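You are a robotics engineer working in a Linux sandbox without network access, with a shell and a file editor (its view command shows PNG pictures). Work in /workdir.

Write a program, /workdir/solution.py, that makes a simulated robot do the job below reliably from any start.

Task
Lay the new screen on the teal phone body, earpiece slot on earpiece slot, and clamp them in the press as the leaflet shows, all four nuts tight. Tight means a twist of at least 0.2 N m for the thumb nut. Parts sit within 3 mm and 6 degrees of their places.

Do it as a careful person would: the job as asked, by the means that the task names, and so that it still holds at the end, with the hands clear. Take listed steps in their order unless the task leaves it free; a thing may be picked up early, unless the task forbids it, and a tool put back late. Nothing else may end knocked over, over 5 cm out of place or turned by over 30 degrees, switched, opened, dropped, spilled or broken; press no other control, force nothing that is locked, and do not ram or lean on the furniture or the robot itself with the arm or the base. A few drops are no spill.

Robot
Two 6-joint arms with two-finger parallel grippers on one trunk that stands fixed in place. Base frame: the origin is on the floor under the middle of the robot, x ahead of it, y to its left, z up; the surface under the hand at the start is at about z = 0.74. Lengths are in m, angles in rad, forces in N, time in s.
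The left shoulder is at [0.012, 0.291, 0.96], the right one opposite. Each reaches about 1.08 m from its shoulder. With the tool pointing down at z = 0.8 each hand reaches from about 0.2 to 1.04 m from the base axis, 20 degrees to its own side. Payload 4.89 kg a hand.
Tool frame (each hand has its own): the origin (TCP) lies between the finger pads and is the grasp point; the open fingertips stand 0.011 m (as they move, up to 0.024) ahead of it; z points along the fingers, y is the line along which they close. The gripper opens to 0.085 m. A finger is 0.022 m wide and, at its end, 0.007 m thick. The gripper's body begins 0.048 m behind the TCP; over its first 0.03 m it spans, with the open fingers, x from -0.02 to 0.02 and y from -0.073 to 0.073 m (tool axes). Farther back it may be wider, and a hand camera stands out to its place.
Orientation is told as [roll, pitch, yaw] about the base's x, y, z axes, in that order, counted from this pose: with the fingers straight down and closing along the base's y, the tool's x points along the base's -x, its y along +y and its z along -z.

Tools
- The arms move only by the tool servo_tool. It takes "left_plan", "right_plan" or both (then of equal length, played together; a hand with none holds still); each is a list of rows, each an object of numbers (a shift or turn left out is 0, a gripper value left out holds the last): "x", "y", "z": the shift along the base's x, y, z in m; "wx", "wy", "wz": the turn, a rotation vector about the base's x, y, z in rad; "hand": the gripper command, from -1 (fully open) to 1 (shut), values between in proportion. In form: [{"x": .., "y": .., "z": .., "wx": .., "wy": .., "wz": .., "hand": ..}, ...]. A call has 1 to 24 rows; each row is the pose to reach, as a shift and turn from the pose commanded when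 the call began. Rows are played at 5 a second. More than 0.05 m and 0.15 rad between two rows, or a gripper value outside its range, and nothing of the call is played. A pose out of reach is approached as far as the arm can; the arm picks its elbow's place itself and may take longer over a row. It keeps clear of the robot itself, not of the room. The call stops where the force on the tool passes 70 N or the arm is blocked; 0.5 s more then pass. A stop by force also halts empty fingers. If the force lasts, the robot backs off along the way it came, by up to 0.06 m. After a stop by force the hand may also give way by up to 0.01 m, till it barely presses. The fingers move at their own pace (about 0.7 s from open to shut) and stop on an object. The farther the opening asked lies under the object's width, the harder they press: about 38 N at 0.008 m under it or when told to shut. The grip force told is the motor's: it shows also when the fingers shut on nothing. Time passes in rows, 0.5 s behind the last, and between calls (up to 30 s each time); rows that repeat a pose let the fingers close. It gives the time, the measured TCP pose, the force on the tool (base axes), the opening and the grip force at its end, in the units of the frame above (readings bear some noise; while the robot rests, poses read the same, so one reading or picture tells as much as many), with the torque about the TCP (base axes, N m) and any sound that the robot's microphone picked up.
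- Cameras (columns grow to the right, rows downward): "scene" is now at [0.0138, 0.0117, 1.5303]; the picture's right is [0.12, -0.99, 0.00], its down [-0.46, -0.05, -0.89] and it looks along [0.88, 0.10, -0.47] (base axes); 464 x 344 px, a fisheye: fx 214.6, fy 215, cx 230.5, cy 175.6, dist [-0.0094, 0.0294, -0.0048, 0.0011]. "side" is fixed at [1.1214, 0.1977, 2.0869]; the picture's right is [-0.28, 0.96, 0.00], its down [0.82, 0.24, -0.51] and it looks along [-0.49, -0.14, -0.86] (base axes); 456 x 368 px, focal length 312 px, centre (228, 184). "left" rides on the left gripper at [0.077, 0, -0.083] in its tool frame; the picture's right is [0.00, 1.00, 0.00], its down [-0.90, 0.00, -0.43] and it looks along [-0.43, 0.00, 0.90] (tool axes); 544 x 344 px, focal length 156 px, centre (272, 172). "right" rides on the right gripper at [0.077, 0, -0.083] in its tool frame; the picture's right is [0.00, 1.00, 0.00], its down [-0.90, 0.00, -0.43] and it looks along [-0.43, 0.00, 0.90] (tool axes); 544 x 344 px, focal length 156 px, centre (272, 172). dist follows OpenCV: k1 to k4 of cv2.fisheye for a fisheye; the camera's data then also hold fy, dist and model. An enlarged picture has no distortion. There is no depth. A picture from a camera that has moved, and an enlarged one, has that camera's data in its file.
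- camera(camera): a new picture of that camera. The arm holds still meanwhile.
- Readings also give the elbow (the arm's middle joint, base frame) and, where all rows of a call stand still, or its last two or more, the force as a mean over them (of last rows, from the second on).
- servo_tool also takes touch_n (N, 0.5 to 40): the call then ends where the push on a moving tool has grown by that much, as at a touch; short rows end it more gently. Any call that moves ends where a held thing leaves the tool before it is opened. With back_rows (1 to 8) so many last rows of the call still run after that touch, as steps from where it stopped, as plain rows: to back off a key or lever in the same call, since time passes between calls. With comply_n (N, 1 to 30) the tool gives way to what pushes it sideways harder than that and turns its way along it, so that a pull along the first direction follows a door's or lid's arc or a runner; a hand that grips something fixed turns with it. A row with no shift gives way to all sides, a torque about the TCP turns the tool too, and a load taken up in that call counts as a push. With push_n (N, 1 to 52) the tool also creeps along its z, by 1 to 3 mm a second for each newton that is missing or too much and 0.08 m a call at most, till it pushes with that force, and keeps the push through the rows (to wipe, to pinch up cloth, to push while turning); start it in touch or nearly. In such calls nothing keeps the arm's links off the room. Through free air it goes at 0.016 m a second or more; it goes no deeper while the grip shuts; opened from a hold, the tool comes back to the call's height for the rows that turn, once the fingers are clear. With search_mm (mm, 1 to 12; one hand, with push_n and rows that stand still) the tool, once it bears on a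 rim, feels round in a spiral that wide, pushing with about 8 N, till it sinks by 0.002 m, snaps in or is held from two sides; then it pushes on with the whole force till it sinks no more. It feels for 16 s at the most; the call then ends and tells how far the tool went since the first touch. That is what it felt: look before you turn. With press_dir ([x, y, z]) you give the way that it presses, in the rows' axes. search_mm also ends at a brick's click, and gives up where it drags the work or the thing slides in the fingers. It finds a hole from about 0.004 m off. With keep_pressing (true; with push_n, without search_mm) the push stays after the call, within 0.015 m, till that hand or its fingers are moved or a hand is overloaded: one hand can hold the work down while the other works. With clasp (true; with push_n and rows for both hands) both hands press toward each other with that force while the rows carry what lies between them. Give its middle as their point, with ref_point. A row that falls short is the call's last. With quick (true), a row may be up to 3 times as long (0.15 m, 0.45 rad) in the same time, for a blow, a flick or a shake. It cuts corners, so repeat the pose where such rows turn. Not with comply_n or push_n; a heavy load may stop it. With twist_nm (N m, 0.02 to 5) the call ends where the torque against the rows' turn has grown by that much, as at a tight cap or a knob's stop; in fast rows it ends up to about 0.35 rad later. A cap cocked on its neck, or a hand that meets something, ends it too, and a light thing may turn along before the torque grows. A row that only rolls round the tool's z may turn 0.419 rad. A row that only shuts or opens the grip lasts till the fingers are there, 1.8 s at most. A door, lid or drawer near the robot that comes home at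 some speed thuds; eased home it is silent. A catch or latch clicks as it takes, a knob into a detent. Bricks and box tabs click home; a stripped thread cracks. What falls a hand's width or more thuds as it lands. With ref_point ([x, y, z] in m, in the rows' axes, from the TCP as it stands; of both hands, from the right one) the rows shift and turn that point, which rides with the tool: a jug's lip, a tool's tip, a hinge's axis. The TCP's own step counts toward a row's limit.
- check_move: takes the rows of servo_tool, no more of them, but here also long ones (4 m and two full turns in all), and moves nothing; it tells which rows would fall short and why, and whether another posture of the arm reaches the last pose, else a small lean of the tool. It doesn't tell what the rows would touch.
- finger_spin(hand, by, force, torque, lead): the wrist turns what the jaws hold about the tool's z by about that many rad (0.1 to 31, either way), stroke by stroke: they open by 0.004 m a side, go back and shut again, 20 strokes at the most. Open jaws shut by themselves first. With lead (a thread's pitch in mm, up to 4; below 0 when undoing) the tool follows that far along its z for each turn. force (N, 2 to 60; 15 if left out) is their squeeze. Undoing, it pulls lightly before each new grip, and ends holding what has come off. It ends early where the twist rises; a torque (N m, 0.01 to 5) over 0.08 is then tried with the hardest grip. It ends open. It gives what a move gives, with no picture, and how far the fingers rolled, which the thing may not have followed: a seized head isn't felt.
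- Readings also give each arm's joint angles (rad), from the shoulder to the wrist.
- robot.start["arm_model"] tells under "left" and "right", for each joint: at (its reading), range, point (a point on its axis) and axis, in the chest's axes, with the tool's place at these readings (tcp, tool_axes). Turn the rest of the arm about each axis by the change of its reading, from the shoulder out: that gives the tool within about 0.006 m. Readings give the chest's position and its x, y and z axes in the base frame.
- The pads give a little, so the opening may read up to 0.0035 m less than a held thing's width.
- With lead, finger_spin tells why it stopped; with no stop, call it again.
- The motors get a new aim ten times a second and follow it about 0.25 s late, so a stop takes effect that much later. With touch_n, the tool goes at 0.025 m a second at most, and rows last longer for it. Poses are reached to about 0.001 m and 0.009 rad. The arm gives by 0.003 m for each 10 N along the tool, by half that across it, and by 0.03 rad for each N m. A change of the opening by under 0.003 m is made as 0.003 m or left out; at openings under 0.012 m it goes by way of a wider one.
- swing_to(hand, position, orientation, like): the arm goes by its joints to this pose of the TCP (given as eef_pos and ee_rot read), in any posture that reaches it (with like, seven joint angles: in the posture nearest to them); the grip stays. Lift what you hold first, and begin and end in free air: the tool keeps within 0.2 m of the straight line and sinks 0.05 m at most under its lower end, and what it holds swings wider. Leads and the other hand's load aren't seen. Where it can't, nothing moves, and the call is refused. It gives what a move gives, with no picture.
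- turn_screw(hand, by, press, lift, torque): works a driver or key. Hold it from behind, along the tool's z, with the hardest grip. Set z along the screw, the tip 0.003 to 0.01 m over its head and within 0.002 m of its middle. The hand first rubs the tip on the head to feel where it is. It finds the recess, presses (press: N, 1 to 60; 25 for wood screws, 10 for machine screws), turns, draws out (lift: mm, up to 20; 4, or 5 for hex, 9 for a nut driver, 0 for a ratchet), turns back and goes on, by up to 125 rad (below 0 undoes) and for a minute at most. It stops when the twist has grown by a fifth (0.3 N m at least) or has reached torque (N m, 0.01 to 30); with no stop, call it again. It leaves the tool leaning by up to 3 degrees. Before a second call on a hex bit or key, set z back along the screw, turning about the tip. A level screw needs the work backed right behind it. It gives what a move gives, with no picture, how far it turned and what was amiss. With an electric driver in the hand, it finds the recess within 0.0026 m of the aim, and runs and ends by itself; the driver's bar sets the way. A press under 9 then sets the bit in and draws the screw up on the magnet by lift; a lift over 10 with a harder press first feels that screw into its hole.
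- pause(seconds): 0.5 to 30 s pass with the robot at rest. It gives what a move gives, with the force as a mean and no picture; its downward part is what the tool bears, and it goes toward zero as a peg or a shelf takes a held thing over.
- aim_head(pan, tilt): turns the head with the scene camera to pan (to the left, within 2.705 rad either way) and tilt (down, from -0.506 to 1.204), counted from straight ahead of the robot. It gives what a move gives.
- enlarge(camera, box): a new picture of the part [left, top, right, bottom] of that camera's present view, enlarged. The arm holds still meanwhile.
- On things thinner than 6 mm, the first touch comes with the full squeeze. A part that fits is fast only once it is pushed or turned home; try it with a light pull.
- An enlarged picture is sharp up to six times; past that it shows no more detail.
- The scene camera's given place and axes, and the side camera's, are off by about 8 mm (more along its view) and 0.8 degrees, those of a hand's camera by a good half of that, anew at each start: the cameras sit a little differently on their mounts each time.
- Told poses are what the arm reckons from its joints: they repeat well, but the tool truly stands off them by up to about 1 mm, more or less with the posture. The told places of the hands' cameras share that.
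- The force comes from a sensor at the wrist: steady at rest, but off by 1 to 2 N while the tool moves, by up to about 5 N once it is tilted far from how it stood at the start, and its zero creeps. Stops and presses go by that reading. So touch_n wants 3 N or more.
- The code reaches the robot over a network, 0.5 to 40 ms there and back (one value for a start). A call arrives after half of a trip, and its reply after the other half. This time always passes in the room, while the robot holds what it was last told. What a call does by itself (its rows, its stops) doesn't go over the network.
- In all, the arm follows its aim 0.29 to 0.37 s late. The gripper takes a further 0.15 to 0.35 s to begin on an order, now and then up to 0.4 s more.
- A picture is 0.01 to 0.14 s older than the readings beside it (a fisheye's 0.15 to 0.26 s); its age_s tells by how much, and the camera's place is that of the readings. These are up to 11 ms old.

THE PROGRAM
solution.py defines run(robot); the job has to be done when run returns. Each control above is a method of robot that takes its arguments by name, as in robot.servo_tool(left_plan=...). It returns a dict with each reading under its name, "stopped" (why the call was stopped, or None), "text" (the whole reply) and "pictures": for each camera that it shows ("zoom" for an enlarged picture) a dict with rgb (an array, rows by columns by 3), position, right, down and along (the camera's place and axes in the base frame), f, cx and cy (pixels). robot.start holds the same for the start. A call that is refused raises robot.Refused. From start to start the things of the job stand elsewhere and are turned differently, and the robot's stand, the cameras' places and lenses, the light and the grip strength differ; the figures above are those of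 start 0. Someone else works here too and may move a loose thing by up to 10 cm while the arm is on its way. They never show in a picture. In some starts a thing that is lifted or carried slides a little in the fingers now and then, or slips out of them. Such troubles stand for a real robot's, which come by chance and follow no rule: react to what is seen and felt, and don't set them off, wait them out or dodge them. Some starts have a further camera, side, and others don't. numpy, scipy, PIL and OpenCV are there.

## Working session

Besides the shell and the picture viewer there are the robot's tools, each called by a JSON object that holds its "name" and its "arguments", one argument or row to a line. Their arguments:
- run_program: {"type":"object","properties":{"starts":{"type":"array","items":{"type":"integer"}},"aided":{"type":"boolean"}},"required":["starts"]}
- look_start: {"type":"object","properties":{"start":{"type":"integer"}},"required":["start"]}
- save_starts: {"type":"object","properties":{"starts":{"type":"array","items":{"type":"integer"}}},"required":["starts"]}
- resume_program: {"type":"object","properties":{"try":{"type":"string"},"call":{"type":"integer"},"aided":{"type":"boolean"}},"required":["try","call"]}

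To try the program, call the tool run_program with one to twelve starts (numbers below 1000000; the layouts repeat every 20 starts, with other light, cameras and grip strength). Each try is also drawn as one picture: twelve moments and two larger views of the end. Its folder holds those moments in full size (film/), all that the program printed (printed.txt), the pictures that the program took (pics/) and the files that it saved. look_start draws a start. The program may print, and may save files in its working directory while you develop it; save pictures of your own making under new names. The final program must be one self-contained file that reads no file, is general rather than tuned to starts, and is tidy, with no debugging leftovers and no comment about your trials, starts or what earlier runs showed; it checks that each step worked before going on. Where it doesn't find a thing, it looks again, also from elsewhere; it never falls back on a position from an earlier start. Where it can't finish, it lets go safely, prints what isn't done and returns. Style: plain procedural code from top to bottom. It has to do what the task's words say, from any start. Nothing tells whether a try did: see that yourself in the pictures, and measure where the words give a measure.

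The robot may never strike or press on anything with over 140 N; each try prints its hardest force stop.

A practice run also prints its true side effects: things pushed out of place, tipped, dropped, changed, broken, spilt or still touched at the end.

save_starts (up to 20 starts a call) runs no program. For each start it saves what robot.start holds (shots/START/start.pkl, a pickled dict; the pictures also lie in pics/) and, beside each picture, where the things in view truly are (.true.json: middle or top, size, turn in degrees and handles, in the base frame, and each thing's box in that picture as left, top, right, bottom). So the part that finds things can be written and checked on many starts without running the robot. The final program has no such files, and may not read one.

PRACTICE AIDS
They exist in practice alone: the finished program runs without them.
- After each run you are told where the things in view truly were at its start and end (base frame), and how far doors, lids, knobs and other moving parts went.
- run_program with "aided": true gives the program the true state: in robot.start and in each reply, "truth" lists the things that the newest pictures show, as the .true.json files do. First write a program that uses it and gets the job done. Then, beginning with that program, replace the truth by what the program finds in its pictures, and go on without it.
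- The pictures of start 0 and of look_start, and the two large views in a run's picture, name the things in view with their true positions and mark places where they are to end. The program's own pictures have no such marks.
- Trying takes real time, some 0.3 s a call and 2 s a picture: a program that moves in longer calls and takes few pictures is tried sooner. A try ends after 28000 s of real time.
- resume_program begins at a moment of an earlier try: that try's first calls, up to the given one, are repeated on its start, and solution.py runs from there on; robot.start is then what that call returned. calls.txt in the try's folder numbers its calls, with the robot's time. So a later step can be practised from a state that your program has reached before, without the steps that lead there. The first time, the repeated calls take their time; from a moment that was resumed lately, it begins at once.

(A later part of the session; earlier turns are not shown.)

```bash
cd /workdir; cat src/a_head.py src/b_vision.py
```

```text
"""Lay a new screen on a phone body and clamp both in the screen press.

The right arm does the work and finds everything with its hand camera.
A pose is a 4 x 4 matrix. A part's origin is the middle of its underside and
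its x runs along its length, toward the earpiece on the body and the screen.
The hand's origin is the TCP; its z points up the wrist, its fingers close
along its y, and its camera stands out along its -x.
"""
from itertools import product

import cv2
import numpy as np
from scipy import fft, ndimage
from scipy.optimize import least_squares
from scipy.spatial.transform import Rotation

# Length, width and height of the parts.
SIZE = {
    "base": (0.160, 0.116, 0.014),
    "bed": (0.124, 0.059, 0.004),
    "body": (0.124, 0.059, 0.007),
    "screen": (0.121, 0.056, 0.002),
    "pad": (0.124, 0.059, 0.004),
    "plate": (0.124, 0.059, 0.006),
    "sleeve": (0.016, 0.016, 0.023),
    "bar": (0.110, 0.018, 0.008),
    "bar on edge": (0.110, 0.008, 0.018),
    "nut": (0.026, 0.026, 0.014),
}
LAYERS = ("bed", "body", "screen", "pad", "plate")
BORE = {"sleeve": 0.0035, "nut": 0.0033}
BEVEL = {"screen": 0.0002, "plate": 0.0005, "bar": 0.0002, "nut": 0.00025}
RIM_HEIGHT = {"sleeve": 0.023, "nut": 0.008}
COLLAR_RADIUS = 0.0068
STUDS = ((0.040, 0.0445), (-0.040, -0.0445), (0.040, -0.0445), (-0.040, 0.0445))
PINS = ((0.056, 0.0326), (0.056, -0.0326), (-0.056, 0.0326), (-0.056, -0.0326), (0.0652, 0.0), (-0.0652, 0.0))
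STUD_TOP, PIN_TOP = 0.053, 0.036
PITCH_MM = 1.0
SLOT = 0.0532
BOARD_HEIGHT, REST_HEIGHT = 0.008, 0.016

# The leaflet's steps: the places of each part on the base, as x, y, z and yaw.
SEATS = {
    "bed": [(0.0, 0.0, 0.014, 0.0)],
    "body": [(0.0, 0.0, 0.018, 0.0)],
    "screen": [(0.0, 0.0, 0.0243, 0.0)],
    "pad": [(0.0, 0.0, 0.0263, 0.0)],
    "plate": [(0.0, 0.0, 0.0303, 0.0)],
    "sleeve": [(x, y, 0.014, 0.0) for x, y in STUDS],
    "bar": [(x, 0.0, 0.037, np.pi / 2) for x, _ in STUDS[:2]],
    "nut": [(x, y, 0.045, 0.0) for x, y in STUDS],
}
STACK_TOP = 0.037

# The twist that a nut is tightened to, and the least that counts as tight (N m).
TWIST_WANTED, TWIST_NEEDED = 0.32, 0.24

# How far the fingertips stay above a part's underside. They are rounded, so
# they have to reach below the thin parts, which overhang their rests.
GRIP_HEIGHT = {"bed": -0.0025, "body": 0.0, "screen": -0.0035, "pad": -0.0025, "plate": -0.001,
               "sleeve": 0.012, "bar": 0.001, "bar on edge": 0.011, "nut": 0.003}

# Ranges of log(red / green), log(blue / green) and log brightness, after a
# white balance on the green mat.
COLOUR = {
    "mat": ((-0.30, -0.11), (-0.29, -0.11), (-0.9, 0.5)),
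    "wood": ((0.10, 0.55), (-0.45, -0.15), (-1.0, 0.5)),
    "paper": ((-0.08, 0.12), (-0.15, 0.08), (-0.1, 2.0)),
    "orange": ((0.12, 0.50), (-1.20, -0.35), (-0.3, 2.0)),
    "base": ((-0.40, -0.07), (0.06, 0.36), (-1.2, 0.6)),
    "bed": ((0.50, 1.40), (-0.45, 0.10), (-1.6, 0.6)),
    "body": ((-1.20, -0.22), (-0.12, 0.20), (-1.6, 0.6)),
    "screen": ((-0.32, 0.08), (-0.06, 0.30), (-3.5, -0.15)),
    "pad": ((-0.12, 0.32), (-1.50, -0.50), (-0.6, 2.0)),
    "plate": ((-0.14, 0.08), (-0.09, 0.14), (-0.15, 2.0)),
    "sleeve": ((-0.08, 0.10), (-0.14, 0.08), (0.0, 2.0)),
    "sleeve's side": ((-0.10, 0.10), (-0.14, 0.08), (-0.6, 2.0)),
    "bar": ((-0.20, 0.12), (-0.07, 0.20), (-3.5, -0.15)),
    "bar on edge": ((-0.20, 0.12), (-0.07, 0.20), (-3.5, -0.15)),
    "nut": ((-0.12, 0.42), (-1.50, -0.40), (-0.5, 2.0)),
    "nut in glare": ((-0.14, 0.13), (-0.70, -0.10), (0.40, 2.0)),
    "grey": ((-0.17, 0.12), (-0.15, 0.14), (-2.5, 2.0)),
}

# The colour just inside a part's outline, where it is not the part's own.
RIM_COLOUR = {"body": "plate", "plate": "grey", "sleeve": "grey"}

# Mixes of red, green and blue that are higher on a part than around it.
CONTRAST = {"base": (0.0, -1.5, 1.5), "bed": (1.0, -1.0, 0.0), "pad": (0.5, 0.5, -1.0),
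            "body": (0.6, 0.6, 0.6), "screen": (-0.6, -0.6, -0.6)}

# The share of its outline that has to be seen for a part to count as found.
FOUND = 0.58

# The right arm: first joint, link lengths and offsets.
SHOULDER = np.array([0.06, -0.42, 0.96])
ARM_LENGTH, ARM_OFFSET, WRIST_LINK, HAND_LENGTH = 0.817, 0.134, 0.1, 0.242
WIDEST = 0.085
LEANS = np.radians((0, -8, 8, -16, 16, -24, 24, -32, 32, -40, 40, -48, 48))

# The robot with its last reply, and what the program has learnt about the bench.
arm = {}
bench = {}


class Trouble(Exception):
    """A step that could not be done."""


# ---------------------------------------------------------------- geometry

def pose(position, rotation=(0.0, 0.0, 0.0)):
    """Pose from a position and a rotation vector."""
    matrix = np.eye(4)
    matrix[:3, :3] = Rotation.from_rotvec(rotation).as_matrix()
    matrix[:3, 3] = position
    return matrix


def flat_pose(x, y, z, yaw=0.0):
    return pose((x, y, z), (0.0, 0.0, yaw))


def hand_pose(position, angles=(0.0, 0.0, 0.0)):
    """Pose from a position and roll, pitch and yaw."""
    return pose(position, Rotation.from_euler("xyz", angles).as_rotvec())


def angles_of(matrix):
    return Rotation.from_matrix(matrix[:3, :3]).as_euler("xyz")


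def raised(matrix, by):
    return pose((0.0, 0.0, by)) @ matrix


def backed(hand, by):
    """The hand drawn back to a pose so much higher, square to the line along which it closes."""
    way = (0, 0, 1) - hand[2, 1] * hand[:3, 1]
    return pose(by * way / way[2]) @ hand


def tilt_of(matrix):
    return np.arccos(np.clip(matrix[2, 2], -1, 1))


def apply(matrix, points):
    return np.asarray(points, float) @ matrix[:3, :3].T + matrix[:3, 3]


def inverse(matrix):
    return np.linalg.inv(matrix)


def yaw_of(matrix):
    return np.arctan2(matrix[1, 0], matrix[0, 0])


def level(matrix):
    return flat_pose(*matrix[:3, 3], yaw_of(matrix))


def wrap(angle, period=2 * np.pi):
    return (angle + period / 2) % period - period / 2


def apart(a, b):
    """Level distance between two poses."""
    return np.linalg.norm(a[:2, 3] - b[:2, 3])


def middle_of(kind, place):
    return apply(place, (0, 0, SIZE[kind][2] / 2))


def is_tumbled(kind, place):
    """Whether this is a round part that doesn't stand upright."""
    return kind in BORE and tilt_of(place) > 0.12


def footing(kind, place):
    """A level pose under a part's middle. A tumbled one touches it, and leans toward its x."""
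    if not is_tumbled(kind, place):
        return level(place)
    _, width, height = SIZE[kind]
    ends = apply(place, [(0, 0, height), (0, 0, height - RIM_HEIGHT[kind])])[:, 2]
    lowest = min(place[2, 3], ends.min() - np.sin(tilt_of(place)) * width / 2)
    return flat_pose(*middle_of(kind, place)[:2], lowest, np.arctan2(place[1, 2], place[0, 2]))


def fingertip(opening):
    """How far the fingertips stand ahead of the TCP at this opening."""
    return np.sqrt(0.06 ** 2 - (opening / 2 - 0.0055) ** 2) - 0.0359


# ------------------------------------------------------------------ vision

def told_camera(picture):
    matrix = pose(picture["position"])
    matrix[:3, :3] = np.column_stack([picture[k] for k in ("right", "down", "along")])
    return matrix


def true_camera(view, mount=None):
    mount = bench["mount"] if mount is None else mount
    return view["camera"] @ pose(mount[:3], mount[3:])


def project(view, points, mount=None):
    local = apply(inverse(true_camera(view, mount)), points)
    return local[..., :2] / np.maximum(local[..., 2:], 1e-3) * view["f"] + view["centre"]


def make_view(picture, hand, opening):
    return {"rgb": cv2.GaussianBlur(picture["rgb"].astype(np.float32), (0, 0), 0.7),
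            "camera": hand @ arm["camera"], "hand": hand, "opening": opening,
            "f": picture["f"], "centre": np.array([picture["cx"], picture["cy"]]) - 0.5}


def sample(view, pixels):
    pixels = np.clip(pixels, -9, 9999).astype(np.float32)
    return cv2.remap(view["rgb"], pixels[..., 0], pixels[..., 1], cv2.INTER_LINEAR,
                     borderMode=cv2.BORDER_REPLICATE)


def visible(view, points, margin=0.001, covers=()):
    """Which points are in the picture and behind neither the gripper nor a covering part."""
    pixels = project(view, points)
    height, width = view["rgb"].shape[:2]
    seen = np.all((pixels > 3) & (pixels < (width - 4, height - 4)), axis=-1)
    camera = true_camera(view)[:3, 3]
    eye = apply(inverse(view["hand"]), camera)
    ray = apply(inverse(view["hand"]), points) - eye
    for side in (-0.012, 0.0, 0.012):
        share = (side - eye[0]) / np.maximum(ray[..., 0], 1e-6)
        out = np.abs(eye[1] + share * ray[..., 1]) - view["opening"] / 2
        up = fingertip(view["opening"]) + eye[2] + share * ray[..., 2]
        finger = (up > -margin) & (out > -margin) & (out < 0.009 + margin + 0.6 * up)
        seen &= ~((share < 1) & (finger | (up > 0.04)))
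    for kind, place in covers:
        half = np.array(SIZE[kind]) / 2
        eye = apply(inverse(place), camera)
        ray = apply(inverse(place), points) - eye + 1e-9
        low, high = (((0, 0, half[2]) + sign * (half + margin) - eye) / ray for sign in (-1, 1))
        enters, leaves = np.minimum(low, high).max(axis=-1), np.maximum(low, high).min(axis=-1)
        seen &= (enters > leaves) | (enters > 0.97)
    return seen


def tones(rgb):
    logs = np.log(rgb + 4.0)
    red, green, blue = logs[..., 0], logs[..., 1], logs[..., 2]
    return np.stack([red - green, blue - green, green], axis=-1) - bench["white"]


def likeness(tone, colour):
    """How well each tone fits a colour, from 0 to 1."""
    low, high = np.array(COLOUR[colour]).T
    inside = np.minimum(tone - low, high - tone) / (0.06, 0.06, 0.3)
    like = np.clip(inside + 0.5, 0, 1).min(axis=-1).astype(np.float32)
    return np.maximum(like, likeness(tone, "nut in glare")) if colour == "nut" else like


def balance_white(view):
    """Take the colour cast and the brightness from the green mat."""
    tone = (tones(view["rgb"]) + bench["white"]).reshape(-1, 3)
    green = tone[(tone[:, 0] < -0.1) & (tone[:, 1] < -0.06) & (tone[:, 2] > 3.7)]
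    if len(green) < 500:
        return False
    bench["white"] = np.median(green, axis=0) + (0.2, 0.2, 0.0)
    return True


def plan_view(view, middle, half, z, step):
    """The picture laid onto a level plane: points, tones and what is seen."""
    xs = np.arange(-half[0], half[0], step) + middle[0]
    ys = np.arange(-half[1], half[1], step) + middle[1]
    points = np.stack(np.broadcast_arrays(xs[:, None], ys[None, :], z), axis=-1)
    return points, tones(sample(view, project(view, points))), visible(view, points, 0.003)


def patches(kind, x, y, tumbled=False):
    """A part's looks from above, as (mask, colour, weight) over part coordinates."""
    length, width, _ = SIZE[kind]
    radius = np.hypot(x, y)
    if tumbled:
        colour = "sleeve's side" if kind == "sleeve" else kind
        return [(radius < 0.007, colour, 0.6), (radius < 0.012, colour, 0.5),
                ((radius > 0.017) & (radius < 0.021), colour, -1.0)]
    if kind in BORE:
        ring = (radius > BORE[kind] + 0.0008) & (radius < width / 2 - 0.0008)
        around = (radius > width / 2 + 0.0015) & (radius < width / 2 + 0.005)
        return [(ring, kind, 1.0), (around, kind, -0.8), (radius < 0.002, kind, -0.35)]
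    edge = np.maximum(np.abs(x) - length / 2, np.abs(y) - width / 2)
    if kind == "body":
        battery = (np.abs(x + 0.008) < 0.024) & (np.abs(y) < 0.017)
        chip = (np.abs(x - 0.035) < 0.007) & (np.abs(y - 0.011) < 0.007)
        frame = (edge < -0.006) & (np.abs(x + 0.008) > 0.032) & ~chip
        return [(battery, "screen", 0.35), (chip, "orange", 0.35), (frame, "plate", 0.45),
                (battery, "plate", -0.3), (frame, "screen", -0.3), (battery, "orange", -0.4),
                (edge < 0, "wood", -0.4)]
    ends = np.abs(x) > length / 2
    around = (edge > 0.002) & (edge < 0.007)
    return [(edge < -0.001, kind, 1.0), (around & ends, kind, -0.5), (around & ~ends, kind, -0.6)]


def face_height(kind, tumbled):
    """Height of the plane that a part's looks from above are counted in."""
    return SIZE[kind][2] - (RIM_HEIGHT[kind] / 2 if tumbled else 0.0)


def coloured(view, kind, place):
    """The share of a part's top that has its colour."""
    tumbled = is_tumbled(kind, place)
    x, y = np.meshgrid(np.linspace(-0.5, 0.5, 30) * SIZE[kind][0], np.linspace(-0.5, 0.5, 15) * SIZE[kind][1])
    points = apply(place, np.stack([x, y, 0 * x + face_height(kind, tumbled)], axis=-1))
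    mask, colour, _ = patches(kind, x, y, tumbled)[0]
    return likeness(tones(sample(view, project(view, points))), colour)[mask].mean()


def detect(view, kind, middle, half, floor, tumbled=False):
    """Places where a level part, or a tumbled one, may lie on this floor, as (score, pose), best first."""
    length, width, _ = SIZE[kind]
    step = 0.001 if kind in BORE else 0.002 if width < 0.03 else 0.003
    cells = int(max(np.hypot(length, width) / 2 + 0.008, 0.022) / step)
    points, tone, seen = plan_view(view, middle, np.add(half, cells * step), floor + face_height(kind, tumbled), step)
    x, y = np.mgrid[cells:-cells - 1:-1, cells:-cells - 1:-1] * step
    shape = [fft.next_fast_len(n, True) for n in seen.shape]
    spectra = {colour: fft.rfft2(likeness(tone, colour) * seen, shape)
               for _, colour, _ in patches(kind, x, y, tumbled)}
    spectra["unseen"] = fft.rfft2((~seen).astype(np.float32), shape)
    points = points[cells:-cells, cells:-cells]
    yaws = [0.0] if kind in BORE else np.radians(np.arange(0, 360 if kind == "body" else 180, 5))
    scores = []
    for yaw in yaws:
        kernels = {colour: np.zeros(x.shape, np.float32) for colour in spectra}
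        along, across = x * np.cos(yaw) + y * np.sin(yaw), y * np.cos(yaw) - x * np.sin(yaw)
        for mask, colour, weight in patches(kind, along, across, tumbled):
            kernels[colour] += weight * mask / mask.sum()
            kernels["unseen"] += 0.5 * min(weight, 0) * mask / mask.sum()
        total = sum(spectra[colour] * fft.rfft2(kernels[colour], shape) for colour in spectra)
        scores.append(fft.irfft2(total, shape)[2 * cells:seen.shape[0], 2 * cells:seen.shape[1]])
    scores = np.array(scores)
    best, found = scores.max(axis=0), []
    while best.max() > 0.35 and len(found) < 12:
        i, j = np.unravel_index(best.argmax(), best.shape)
        found.append((best[i, j], flat_pose(*points[i, j, :2], floor, yaws[scores[:, i, j].argmax()])))
        local = np.abs(apply(inverse(found[-1][1]), points))
        best[(local[..., 0] < 0.7 * length + 0.006) & (local[..., 1] < 0.7 * width + 0.004)] = 0
    return found


def circle(x, radius, z, count):
    """Points on a circle with their normals and tangents; a negative radius makes it a hole."""
    turn = np.linspace(0, 2 * np.pi, count, endpoint=False)
    out = np.column_stack([np.cos(turn), np.sin(turn), 0 * turn])
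    return np.hstack([out * radius + (x, 0, z), out, np.cross((0, 0, 1), out)])


def rectangle(x, length, width, z, corner, sign=1):
    """Points on a rectangle's sides with their normals and tangents; sign -1 makes it a hole."""
    rim = []
    for axis, (extent, span) in enumerate(((length, width), (width, length))):
        for side in (-1, 1):
            for offset in np.linspace(corner - span / 2, span / 2 - corner, max(12, int(span / 0.003))):
                if span > 2 * corner:
                    rim.append(np.r_[np.roll([side * extent / 2, offset], axis) + (x, 0), z,
                                     np.roll([side * sign, 0], axis), 0, np.roll([0, 1], axis), 0])
    return np.array(rim)


def facing(rim, eye):
    """How squarely the wall under each point of a rim faces the eye, from -1 to 1."""
    return np.sum((eye - rim[:, :3]) * rim[:, 3:6], axis=1) / np.linalg.norm(eye - rim[:, :3], axis=1)


def drum(radius, low, high, eye):
    """The edges of an upright cylinder as seen from this point, on any side of it."""
    ray = eye - (0, 0, (low + high) / 2)
    up, head_on = 1 if ray[2] > 0 else -1, abs(ray[2]) / np.linalg.norm(ray)
    face, foot = (circle(0, radius, z, 40) for z in (high, low)[::up])
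    toward = facing(face, eye)
    face[:, 5], foot[:, 5] = -up * np.sign(toward), -up
    rim = [face[(toward < 0) | (head_on > 0.5)], foot[toward > 0.3]]
    for side, z in product((-1, 1), np.arange(low + 0.001, high, 0.0015)) if head_on < 0.65 else ():
        out = side * np.cross((0, 0, 1), ray) / np.hypot(*ray[:2])
        rim.append(np.r_[radius * out + (0, 0, z), out, 0, 0, 1])
    return np.vstack(rim)


def not_behind(rim, radius, low, high, eye):
    """The points of a rim that such a cylinder doesn't hide."""
    rays = (eye - rim[:, :3]) / np.linalg.norm(eye - rim[:, :3], axis=1, keepdims=True)
    way = rim[:, None, :3] + np.arange(0, 0.03, 0.001)[:, None] * rays[:, None]
    inside = (np.hypot(way[..., 0], way[..., 1]) < radius) & (way[..., 2] > low) & (way[..., 2] < high)
    return rim[~inside.any(axis=1)]


def round_outline(kind, eye):
    """The edges of a sleeve, or of a nut with the collar under its head."""
    height = SIZE[kind][2]
    barrel = SIZE[kind][1] / 2 - BEVEL.get(kind, 0.0), height - RIM_HEIGHT[kind], height
    rim = [drum(*barrel, eye)]
    if kind == "nut":
        collar = COLLAR_RADIUS, 0.0, barrel[1]
        end = not_behind(drum(*collar, eye), *barrel, eye)
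        rim = [not_behind(rim[0], *collar, eye), end[end[:, 2] < barrel[1]]]
    if abs(eye[2]) > 0.5 * np.linalg.norm(eye):
        rim.append(circle(0, -BORE[kind], height * (eye[2] > 0), 20))
    return np.vstack(rim)


def outline(kind, place, eye):
    """Points on the edges by which a part is told, their normals and their tangents, in its own frame."""
    length, width, height = SIZE[kind] - np.array([2, 2, 0]) * BEVEL.get(kind, 0.0)
    eye = apply(inverse(place), eye)
    if kind in BORE:
        return np.hsplit(round_outline(kind, eye), 3)
    rim = rectangle(0, length, width, height, 0.006 if kind in LAYERS else 0.002)
    toward = facing(rim, eye)
    if kind == "body":
        rim = np.vstack([rectangle(0, 0.1128, 0.0488, height, 0.002),
                         rectangle(-0.0081, 0.054, 0.0384, height, 0.002, -1)])
    elif kind == "bar":
        rim = np.vstack([rim[toward < 0.03]] + [circle(x, -0.0037, height, 20) for x in (-0.0445, 0.0445)])
    elif kind == "base":
        rim = rim[toward < 0.2]
        rim[:, 2] -= 0.0008
    elif kind != "plate":
        rim[toward > 0, 2] = 0.0
    if kind == "screen":
        rim = np.vstack([rim, rectangle(SLOT, 0.0036, 0.0165, height, 0.003, -1)])
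    return np.hsplit(rim, 3)


def find_edges(view, kind, place, reach, covers=()):
    """Edges within reach of a part's outline: model points, pixels, normals, scales."""
    eye = true_camera(view)[:3, 3]
    points, normals, tangents = outline(kind, place, eye)
    keep = visible(view, apply(place, points), covers=covers)
    points, normals, tangents = points[keep], normals[keep], tangents[keep]
    if not len(points):
        return points, np.zeros((0, 2)), np.zeros((0, 2)), np.zeros(0)
    pixels = project(view, apply(place, points))
    along = project(view, apply(place, points + 1e-4 * tangents)) - pixels
    along /= np.linalg.norm(along, axis=1, keepdims=True)
    out = along[:, ::-1] * (1, -1)
    outward = np.sum((project(view, apply(place, points + 1e-4 * normals)) - pixels) * out, axis=1)
    out *= np.sign(outward)[:, None]
    scale = view["f"] / apply(inverse(true_camera(view)), apply(place, points))[:, 2]
    window = np.clip(reach * scale, 1.5, 50)[:, None]
    steps = np.arange(-int(window.max() + 4) * 2, int(window.max() + 4) * 2 + 1) * 0.5
    line = pixels[:, None] + steps[None, :, None] * out[:, None]
    rgb = np.mean([sample(view, line + k * along[:, None]) for k in (-1.5, 0, 1.5)], axis=0)
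    drop = np.roll(rgb, 1, axis=1) - np.roll(rgb, -1, axis=1)
    drop /= np.exp([bench["white"][0], 0.0, bench["white"][1]])
    slope = drop @ CONTRAST[kind] if kind in CONTRAST else np.linalg.norm(drop, axis=2)
    slope = np.maximum(slope, 0)
    before, after = np.roll(slope, 1, axis=1), np.roll(slope, -1, axis=1)
    like = likeness(tones(rgb), RIM_COLOUR.get(kind, kind))
    inside = np.maximum(np.roll(like, 3, axis=1), np.roll(like, 5, axis=1))
    outside = np.roll(like, -5, axis=1)
    score = slope / (slope + 12) * (0.15 * (kind != "plate") + inside) * (1 - 0.4 * outside)
    score *= (slope >= before) & (slope > after) & (slope > 3) & (np.abs(steps) < window)
    score *= np.exp(-0.7 * (steps / window) ** 2)
    rows, best = np.arange(len(points)), score.argmax(axis=1)
    left, peak, right = before[rows, best], slope[rows, best], after[rows, best]
    shift = steps[best] + 0.25 * (left - right) / np.minimum(left - 2 * peak + right, -1e-6)
    good = score[rows, best] > 0.06
    return points[good], (pixels + shift[:, None] * out)[good], out[good], scale[good]


def edge_errors(view, place, edges, mount=None):
    """Distances, in mm, between an outline and the edges found for it."""
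    points, pixels, out, scale = edges
    return np.sum((project(view, apply(place, points), mount) - pixels) * out, axis=1) / scale * 1000


def fit(views, kind, place, slack, reach=0.004, covers=()):
    """Refine a part's pose on the edges in one or two pictures.

    slack is how far it may be off along and about its own axes. Two pictures may also
    disagree a little, square to the line between them. Returns the pose and the share
    of the visible outline that has an edge right on it.
    """
    slack = np.r_[slack, 0.002 * (len(views) - 1)]
    free = np.flatnonzero(slack)
    across = np.cross(views[0]["hand"][:3, 3] - views[-1]["hand"][:3, 3], (0, 0, 1))

    def moved(values, side=0):
        change = np.zeros(7)
        change[free] = values * slack[free]
        return pose(side * change[6] * across) @ place @ pose(change[:3], change[3:6])

    def errors(values):
        return np.concatenate([edge_errors(view, moved(values, side), edge)
                               for view, side, edge in zip(views, (-1, 1), edges)])

    values = np.zeros(len(free))
    for window in (reach, reach / 2, 0.001, 0.0006):
        edges = [find_edges(view, kind, moved(values, side), window, covers) for view, side in zip(views, (-1, 1))]
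        scales = np.concatenate([edge[3] for edge in edges])
        if len(scales) < 12:
            return place, 0.0
        values = least_squares(lambda v: np.r_[errors(v) / (window * 200), v], values, loss="cauchy", xtol=1e-4).x
    fitted, expected = moved(values), 0
    for view in views:
        points = outline(kind, fitted, true_camera(view)[:3, 3])[0]
        expected += max(visible(view, apply(fitted, points), covers=covers).sum(), 0.4 * len(points))
    return fitted, np.sum(np.abs(errors(values)) < np.maximum(0.45, 600 / scales)) / expected
```

```bash
cd /workdir; cat src/c_room.py src/d_motion.py
```

```text
# -------------------------------------------------------------- clearances

def arm_heading(hand):
    """Angle of the arm's first joint with the hand at this pose."""
    wrist = apply(hand, (0, 0, HAND_LENGTH)) - SHOULDER
    return np.arctan2(wrist[1], wrist[0]) - np.arcsin(min(1, ARM_OFFSET / np.hypot(*wrist[:2])))


def arm_room(hand):
    """How far the arm stays from full stretch, from its last joint's stop and from the wall."""
    heading = arm_heading(hand)
    side = np.array([-np.sin(heading), np.cos(heading), 0.0])
    link = np.cross(side, hand[:3, 2])
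    wrist = apply(hand, (0, 0, HAND_LENGTH))
    forearm = wrist - WRIST_LINK * link / np.linalg.norm(link) - ARM_OFFSET * side
    stretch = np.linalg.norm(forearm - SHOULDER)
    return min(ARM_LENGTH - 0.008 - stretch, stretch - 0.25,
               (2.85 - abs(wrap(yaw_of(hand) - heading))) / 4,
               min(forearm[1], wrist[1]) - 0.078 - bench["wall"])


def hand_points(opening):
    """Points on the outside of the fingers, the gripper's body and the camera."""
    points = []
    for up, out in ((0.0, 0.008), (0.009, 0.008), (0.018, 0.008), (0.026, 0.014), (0.035, 0.020),
                    (0.05, 0.031), (0.068, 0.04), (0.085, 0.05)):
        depth = 0.011 if up < 0.03 else 0.02
        for y in (opening / 2, min(opening / 2 + out, 0.073)):
            points += [(x, sign * y, up - fingertip(opening))
                       for x in np.linspace(-depth, depth, 5) for sign in (-1, 1)]
    points += [(x, y, 0.065) for x in (-0.1, -0.075, -0.05) for y in (-0.04, -0.02, 0, 0.02, 0.04)]
    return np.array(points)


def block(kind, place):
    """A part as an upright block: pose, half length, half width, rounding and top."""
    length, width, height = SIZE[kind]
    top = middle_of(kind, place)[2] + np.abs(place[2, :3]) @ SIZE[kind] / 2
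    if is_tumbled(kind, place):
        length = width * abs(place[2, 2]) + height * np.sin(tilt_of(place))
    rounding = width / 2 if kind in BORE and abs(place[2, 2]) > 0.99 else 0.0
    return footing(kind, place), length / 2, width / 2, rounding, top


def stud_blocks():
    return [(bench["base"] @ pose((*spot, 0)), 0.003, 0.003, 0.003, bench["table"] + top)
            for spots, top in ((STUDS, STUD_TOP), (PINS, PIN_TOP)) for spot in spots]


def blocks_near(thing, place):
    """What else stands near this thing, when it is at this place."""
    blocks = [block(other["kind"], other["pose"]) for other in bench["loose"] if other is not thing]
    blocks += [block(kind, bench["base"] @ seat) for kind, seat in bench["placed"]]
    for rest in bench["rests"]:
        blocks += [(rest, 0.077, 0.047, 0.0, bench["table"] + BOARD_HEIGHT),
                   (rest, 0.047, 0.018, 0.0, bench["table"] + REST_HEIGHT)]
    blocks += [block("base", bench["base"])] + stud_blocks()
    return [b for b in blocks if apart(b[0], place) < 0.15 + b[1]]


def blocks_around(thing, place):
    """Those of them that stand higher than its underside."""
    return [b for b in blocks_near(thing, place) if b[4] > footing(thing["kind"], place)[2, 3] + 0.002]


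def beside(points, place, length, width, rounding, _):
    """Level distances of points from a block."""
    local = np.abs((points - place[:3, 3]) @ place[:3, :2])
    return np.linalg.norm(np.maximum(local - (length, width) + rounding, 0), axis=1) - rounding


def hand_room(points, blocks):
    """How far these points stay from the blocks, the wall and the leaflet, which leans back."""
    foot = np.interp(points[:, 1], *bench["leaflet"])
    rooms = [foot + 0.45 * (points[:, 2] - bench["table"]) - points[:, 0], points[:, 1] - bench["wall"] - 0.01]
    return np.min(rooms + [np.maximum(beside(points, *b), points[:, 2] - b[4]) for b in blocks])


def sunk(points, blocks):
    """How deep the lowest of these points is in the table or in a block."""
    floors = [np.where(beside(points, *b) < 0.002, b[4], bench["table"]) for b in blocks]
    return np.max(np.max(floors, axis=0, initial=bench["table"]) - points[:, 2], initial=0.0)


def fingers_at(x, z, lean, turn, opening):
    """The hand in a part's frame, with the lowest corner of its fingertips at height z."""
    return hand_pose((x, 0, z + 0.009 * abs(np.sin(lean))), (0, lean, turn)) @ pose((0, 0, fingertip(opening)))


def grips(kind):
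    """Ways to hold a part, as (cost, hand pose in the part's frame), best first."""
    turns = np.radians(np.arange(0, 360, 15 if kind in BORE else 180))
    shifts = (0.0, -0.008, 0.008, -0.016, 0.016, -0.024, 0.024) if SIZE[kind][0] > 0.1 else (0.0,)
    ways = [(abs(shift) * 25 + abs(lean) * 2 + (lean != 0),
             fingers_at(shift, GRIP_HEIGHT[kind], lean, turn, SIZE[kind][1]))
            for turn, shift, lean in product(turns, shifts, LEANS)]
    return sorted(ways, key=lambda way: way[0])


def has_fallen(thing):
    """Whether a part lies askew, or a layer off its rest."""
    kind, place = thing["kind"], thing["pose"]
    rested = any(np.linalg.norm(rest[:3, 3] - place[:3, 3]) < 0.008
                 and abs(wrap(yaw_of(rest) - yaw_of(place), np.pi)) < 0.15 for rest in bench["rests"])
    return tilt_of(place) > 0.01 or kind in LAYERS and not rested


def fallen_grips(thing):
    """Like grips, for a flat part that has fallen.

    The hand takes on most of its roll and goes as deep as the things around allow.
    Where that isn't deep, the fingers have to lean, so that their corners bite.
    """
    kind, place = thing["kind"], thing["pose"]
    _, width, height = SIZE[kind]
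    blocks, roll = blocks_near(thing, place), angles_of(place)[0]
    points = np.vstack([hand_points(width), hand_points(opening_for(kind))])
    tips = [[(x, y, -fingertip(width)) for x in (-0.011, 0.011)] for y in (-width / 2, width / 2)]
    ways = []
    for turn, shift, lean, cocked in product((0, np.pi), np.linspace(-0.04, 0.04, 9), LEANS[:9],
                                             np.unique(np.minimum((0.0, 0.08, 0.16, 0.24), abs(roll)))):
        depth = GRIP_HEIGHT[kind] - height / 2 - np.sin(cocked) * width / 2
        hand = place @ pose((0, 0, height / 2), (-np.sign(roll) * cocked, 0, 0)) @ fingers_at(shift, depth, lean, turn, width)
        for _ in range(2):
            hand = backed(hand, sunk(apply(hand, points), blocks))
        grip = inverse(place) @ hand
        bite = height - apply(grip, tips)[..., 2].min(axis=1).max()
        if bite > 0.0008:
            cost = 600 * max(0.005 - bite, 0) + 3 * (bite < 0.0035 and abs(lean) < 0.3)
            ways.append((cost + 4 * cocked + 2 * abs(lean) + 25 * abs(shift), grip))
    return sorted(ways, key=lambda way: way[0])


def crowding(hand, opening, blocks):
    """A cost for the hand at this pose, and above it: infinite where it doesn't fit."""
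    if tilt_of(hand) > 0.9 or apply(hand, (-0.1, 0, 0.065))[2] < bench["table"] + 0.02:
        return np.inf
    reach = min(arm_room(hand), arm_room(at_height(hand, travel_height() + 0.01)))
    if reach < 0:
        return np.inf
    room = hand_room(apply(hand, hand_points(opening)), blocks)
    if room < 0.001:
        return np.inf
    turn = abs(wrap(yaw_of(hand) - arm_heading(hand)))
    return 200 * max(0.007 - room, 0) + 40 * max(0.01 - reach, 0) + 0.03 * turn


def width_in(kind, grip):
    """A part's size along the line on which the fingers close."""
    return SIZE[kind][np.abs(grip[:3, 1]).argmax()]


def opening_for(kind, grip=np.eye(4)):
    return width_in(kind, grip) + (0.012 if kind in LAYERS else 0.008)


def poses_like(kind, place):
    """The poses in which a part looks the same as in this one."""
    step = 30 if kind in BORE else 360 if kind in ("body", "screen") else 180
    return [place @ flat_pose(0, 0, 0, turn) for turn in np.radians(np.arange(0, 360, step))]


def goal_cost(thing, goal, grip):
    """A cost for letting go at a goal.

    In the press, the camera should be over the base, and round a sleeve the fingers beside the layers.
    """
    kind, hand = thing["kind"], goal @ grip
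    if not on_press(goal):
        return crowding(hand, opening_for(kind, grip), blocks_around(thing, goal))
    eye = apply(inverse(bench["base"]) @ hand, arm["camera"][:3, 3])
    overhang = np.max(np.abs(eye[:2]) - np.array(SIZE["base"][:2]) / 2, initial=0.0)
    across = abs(hand[:3, 1] @ bench["base"][:3, 1]) if kind == "sleeve" else 0.0
    blocks = stud_blocks() if kind in LAYERS else []
    return crowding(hand, SIZE[kind][1] + 0.008, blocks) + 5 * min(overhang, 0.06) + across


def failures(hand):
    """How often the hand has been at this pose in vain."""
    return sum(apart(hand, failed) < 0.012 and np.abs(hand - failed).max() < 0.25 for failed in bench["failed"])


def plan_grip(thing, goals, upright):
    """The best grip on a thing that also brings it to one of the goals: (grip, goal) or None."""
    if not goals:
        return None
    kind, place = thing["kind"], thing["pose"]
    ways, blocks = (fallen_grips(thing), []) if has_fallen(thing) else (grips(kind), blocks_around(thing, place))
    best, lowest = None, np.inf
    for cost, grip in ways:
        if cost >= lowest or upright and tilt_of(grip) > 0.01:
            continue
        hand = place @ grip
        cost += crowding(hand, opening_for(kind), blocks) + 2 * failures(hand)
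        for goal in goals if cost < lowest else ():
            total = cost + goal_cost(thing, goal, grip)
            if total < lowest:
                best, lowest = (grip, goal), total
    return best


def next_grip_cost(kind, place):
    """A cost for the leaning grip that a round part needs to be stood up from here."""
    if tilt_of(place) < 1.0:
        return 0.0
    return min(crowding(footing(kind, place) @ fingers_at(0.0, 0.001, lean, turn, SIZE[kind][1]), 0.03, [])
               for lean, turn in np.radians([(48, 0), (-32, 180)]))


def plan_righting(thing, spots):
    """A grip on a tumbled thing, and a goal on one of these spots: (grip, goal) or None.

    The hand leans one way to take it and the other way to set it down. If that doesn't
    make it stand, it comes to lie on its side, from where the next grip will.
    """
    kind, place = thing["kind"], thing["pose"]
    foot, blocks, ways = footing(kind, place), blocks_around(thing, place), []
    step = 15 if tilt_of(place) > 3.0 else 90 if abs(place[2, 2]) < 0.25 else 180
    for turn, lean, shift in product(range(0, 360, step), LEANS, (0.0, -0.004, 0.004)):
        fingers = fingers_at(shift - 0.005 * np.sin(lean), 0.001, lean, 0.0, SIZE[kind][1])
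        hand = foot @ flat_pose(0, 0, 0, np.radians(turn)) @ fingers
        grip = inverse(place) @ hand
        cost = crowding(hand, opening_for(kind, grip), blocks) + 2 * failures(hand) + 100 * abs(shift)
        for after in LEANS[LEANS > -0.75] if cost < np.inf else ():
            turned = pose((0, 0, 0), (0, after, 0)) @ inverse(grip)
            tilt = tilt_of(turned)
            if tilt < 0.2 or -0.1 < tilt - np.pi / 2 < 0.2:
                ways.append((cost + lean ** 2 + after ** 2 + 4 * tilt, grip, turned))
    for _, grip, turned in sorted(ways, key=lambda way: way[0]) if spots else ():
        goals = [spot @ pose(-footing(kind, turned)[:3, 3]) @ turned for spot in spots]
        costs = [goal_cost(thing, goal, grip) + next_grip_cost(kind, goal) for goal in goals]
        if min(costs) < np.inf:
            return grip, goals[np.argmin(costs)]
    return None


# ------------------------------------------------------------------ motion

def call(tool, **arguments):
    arm["reply"] = {**arm["reply"], **getattr(arm["robot"], tool)(**arguments)}
    return arm["reply"]


def hand_now(side="right"):
    return hand_pose(arm["reply"][side + "_eef_pos"], arm["reply"][side + "_ee_rot"])


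def opening_now():
    return arm["reply"]["right_grip_width"]


def grip_value(opening):
    return float(np.clip(1 - 2 * opening / 0.0853, -1, 1))


def path(start, goal, step=0.045):
    """Poses from start to goal, turning the way that the last joint allows."""
    ends = [np.r_[hand[:3, 3], angles_of(hand)] for hand in (start, goal)]
    for end, hand in zip(ends, (start, goal)):
        end[5] = arm_heading(hand) + wrap(end[5] - arm_heading(hand))
    change = ends[1] - ends[0]
    count = int(max(np.linalg.norm(change[:3]) / step, np.abs(change[3:]).sum() / 0.125)) + 1
    return [hand_pose(*np.split(ends[0] + change * k / count, 2)) for k in range(1, count + 1)]


def play(poses, opening=None, side="right", **options):
    """Move the hand through these poses. False if it was stopped on the way."""
    start = hand_now(side)
    for first in range(0, len(poses), 20):
        rows = []
        for hand in poses[first:first + 20]:
            turn = Rotation.from_matrix(hand[:3, :3] @ start[:3, :3].T).as_rotvec()
            values = np.r_[hand[:3, 3] - start[:3, 3], turn].tolist()
            rows.append(dict(zip(("x", "y", "z", "wx", "wy", "wz"), values)))
            if opening is not None:
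                rows[-1]["hand"] = grip_value(opening)
        if call("servo_tool", **{side + "_plan": rows}, **options)["stopped"]:
            return False
        start = hand
    return True


def move(goal, opening=None, step=0.045):
    return play(path(hand_now(), goal, step), opening)


def settle(goal, within):
    """Bring the hand closer to a pose that it has nearly reached."""
    for _ in range(3):
        miss = inverse(hand_now()) @ goal
        if np.linalg.norm(miss[:3, 3]) < within and np.abs(angles_of(miss)).max() < 16 * within:
            break
        move(goal)


def set_opening(opening):
    call("servo_tool", right_plan=[{"hand": grip_value(opening)}])


def travel_height():
    """Height of the TCP at which the fingertips pass over the studs."""
    return bench["table"] + STUD_TOP + 0.042


def at_height(hand, z):
    return raised(hand, z - hand[2, 3])


def rise(z):
    """Go straight up to this height."""
    return hand_now()[2, 3] > z - 0.002 or move(at_height(hand_now(), z), step=0.02)


def travel(goal, opening=None):
    """Go to a pose above the things on the bench, turning where the arm has room.

    The hand comes fully to rest there, as a picture is a little older than the pose told with it.
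    """
    if not rise(min(goal[2, 3], travel_height())):
        return False
    start = hand_now()
    poses = path(start, goal)
    if min(map(free_room, poses)) < min(free_room(start), free_room(goal), 0.0) - 0.002:
        middle = (0.6, -0.2, max(start[2, 3], goal[2, 3]))
        before, after = hand_pose(middle, angles_of(start)), hand_pose(middle, angles_of(goal))
        poses = path(start, before) + path(before, after) + path(after, goal)
    return play(poses + [goal] * 3, opening)


def free_room(hand):
    return min(arm_room(hand), hand_room(apply(hand, hand_points(0.06)), []))


def lower(goal, overshoot=0.003, force=4.0, **options):
    """Go down to a pose and a little beyond it till something is touched.

    Returns how far above that pose the hand then is.
    """
    poses = [hand_now()]
    for above, step in ((0.02, 0.005), (0.004, 0.005), (-overshoot, 0.001)):
        if poses[-1][2, 3] > goal[2, 3] + above:
            poses += path(poses[-1], backed(goal, above), step)
    play(poses[1:], touch_n=force, **options)
    return hand_now()[2, 3] - goal[2, 3]


def look(middle, radius):
    """A picture of the right camera, enlarged on a level disc."""
    turn = np.linspace(0, 2 * np.pi, 16, endpoint=False)
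    rim = middle + radius * np.column_stack([np.cos(turn), np.sin(turn), 0 * turn])
    whole = arm["robot"].start["pictures"]["right"]
    pixels = project(make_view(whole, hand_now(), 0.0), rim)
    size = np.array(whole["rgb"].shape[1::-1])
    low, high = np.clip(pixels.min(axis=0), 0, size), np.clip(pixels.max(axis=0), 0, size)
    span = np.clip(np.max((high - low) / size), 1 / 6, 1) * size
    corner = np.clip((low + high - span) / 2, 0, size - span)
    reply = call("enlarge", camera="right", box=np.r_[corner, corner + span].round().astype(int).tolist())
    return make_view(reply["pictures"]["zoom"], hand_now(), opening_now())


def look_wide():
    return make_view(call("camera", camera="right")["pictures"]["right"], hand_now(), opening_now())
```

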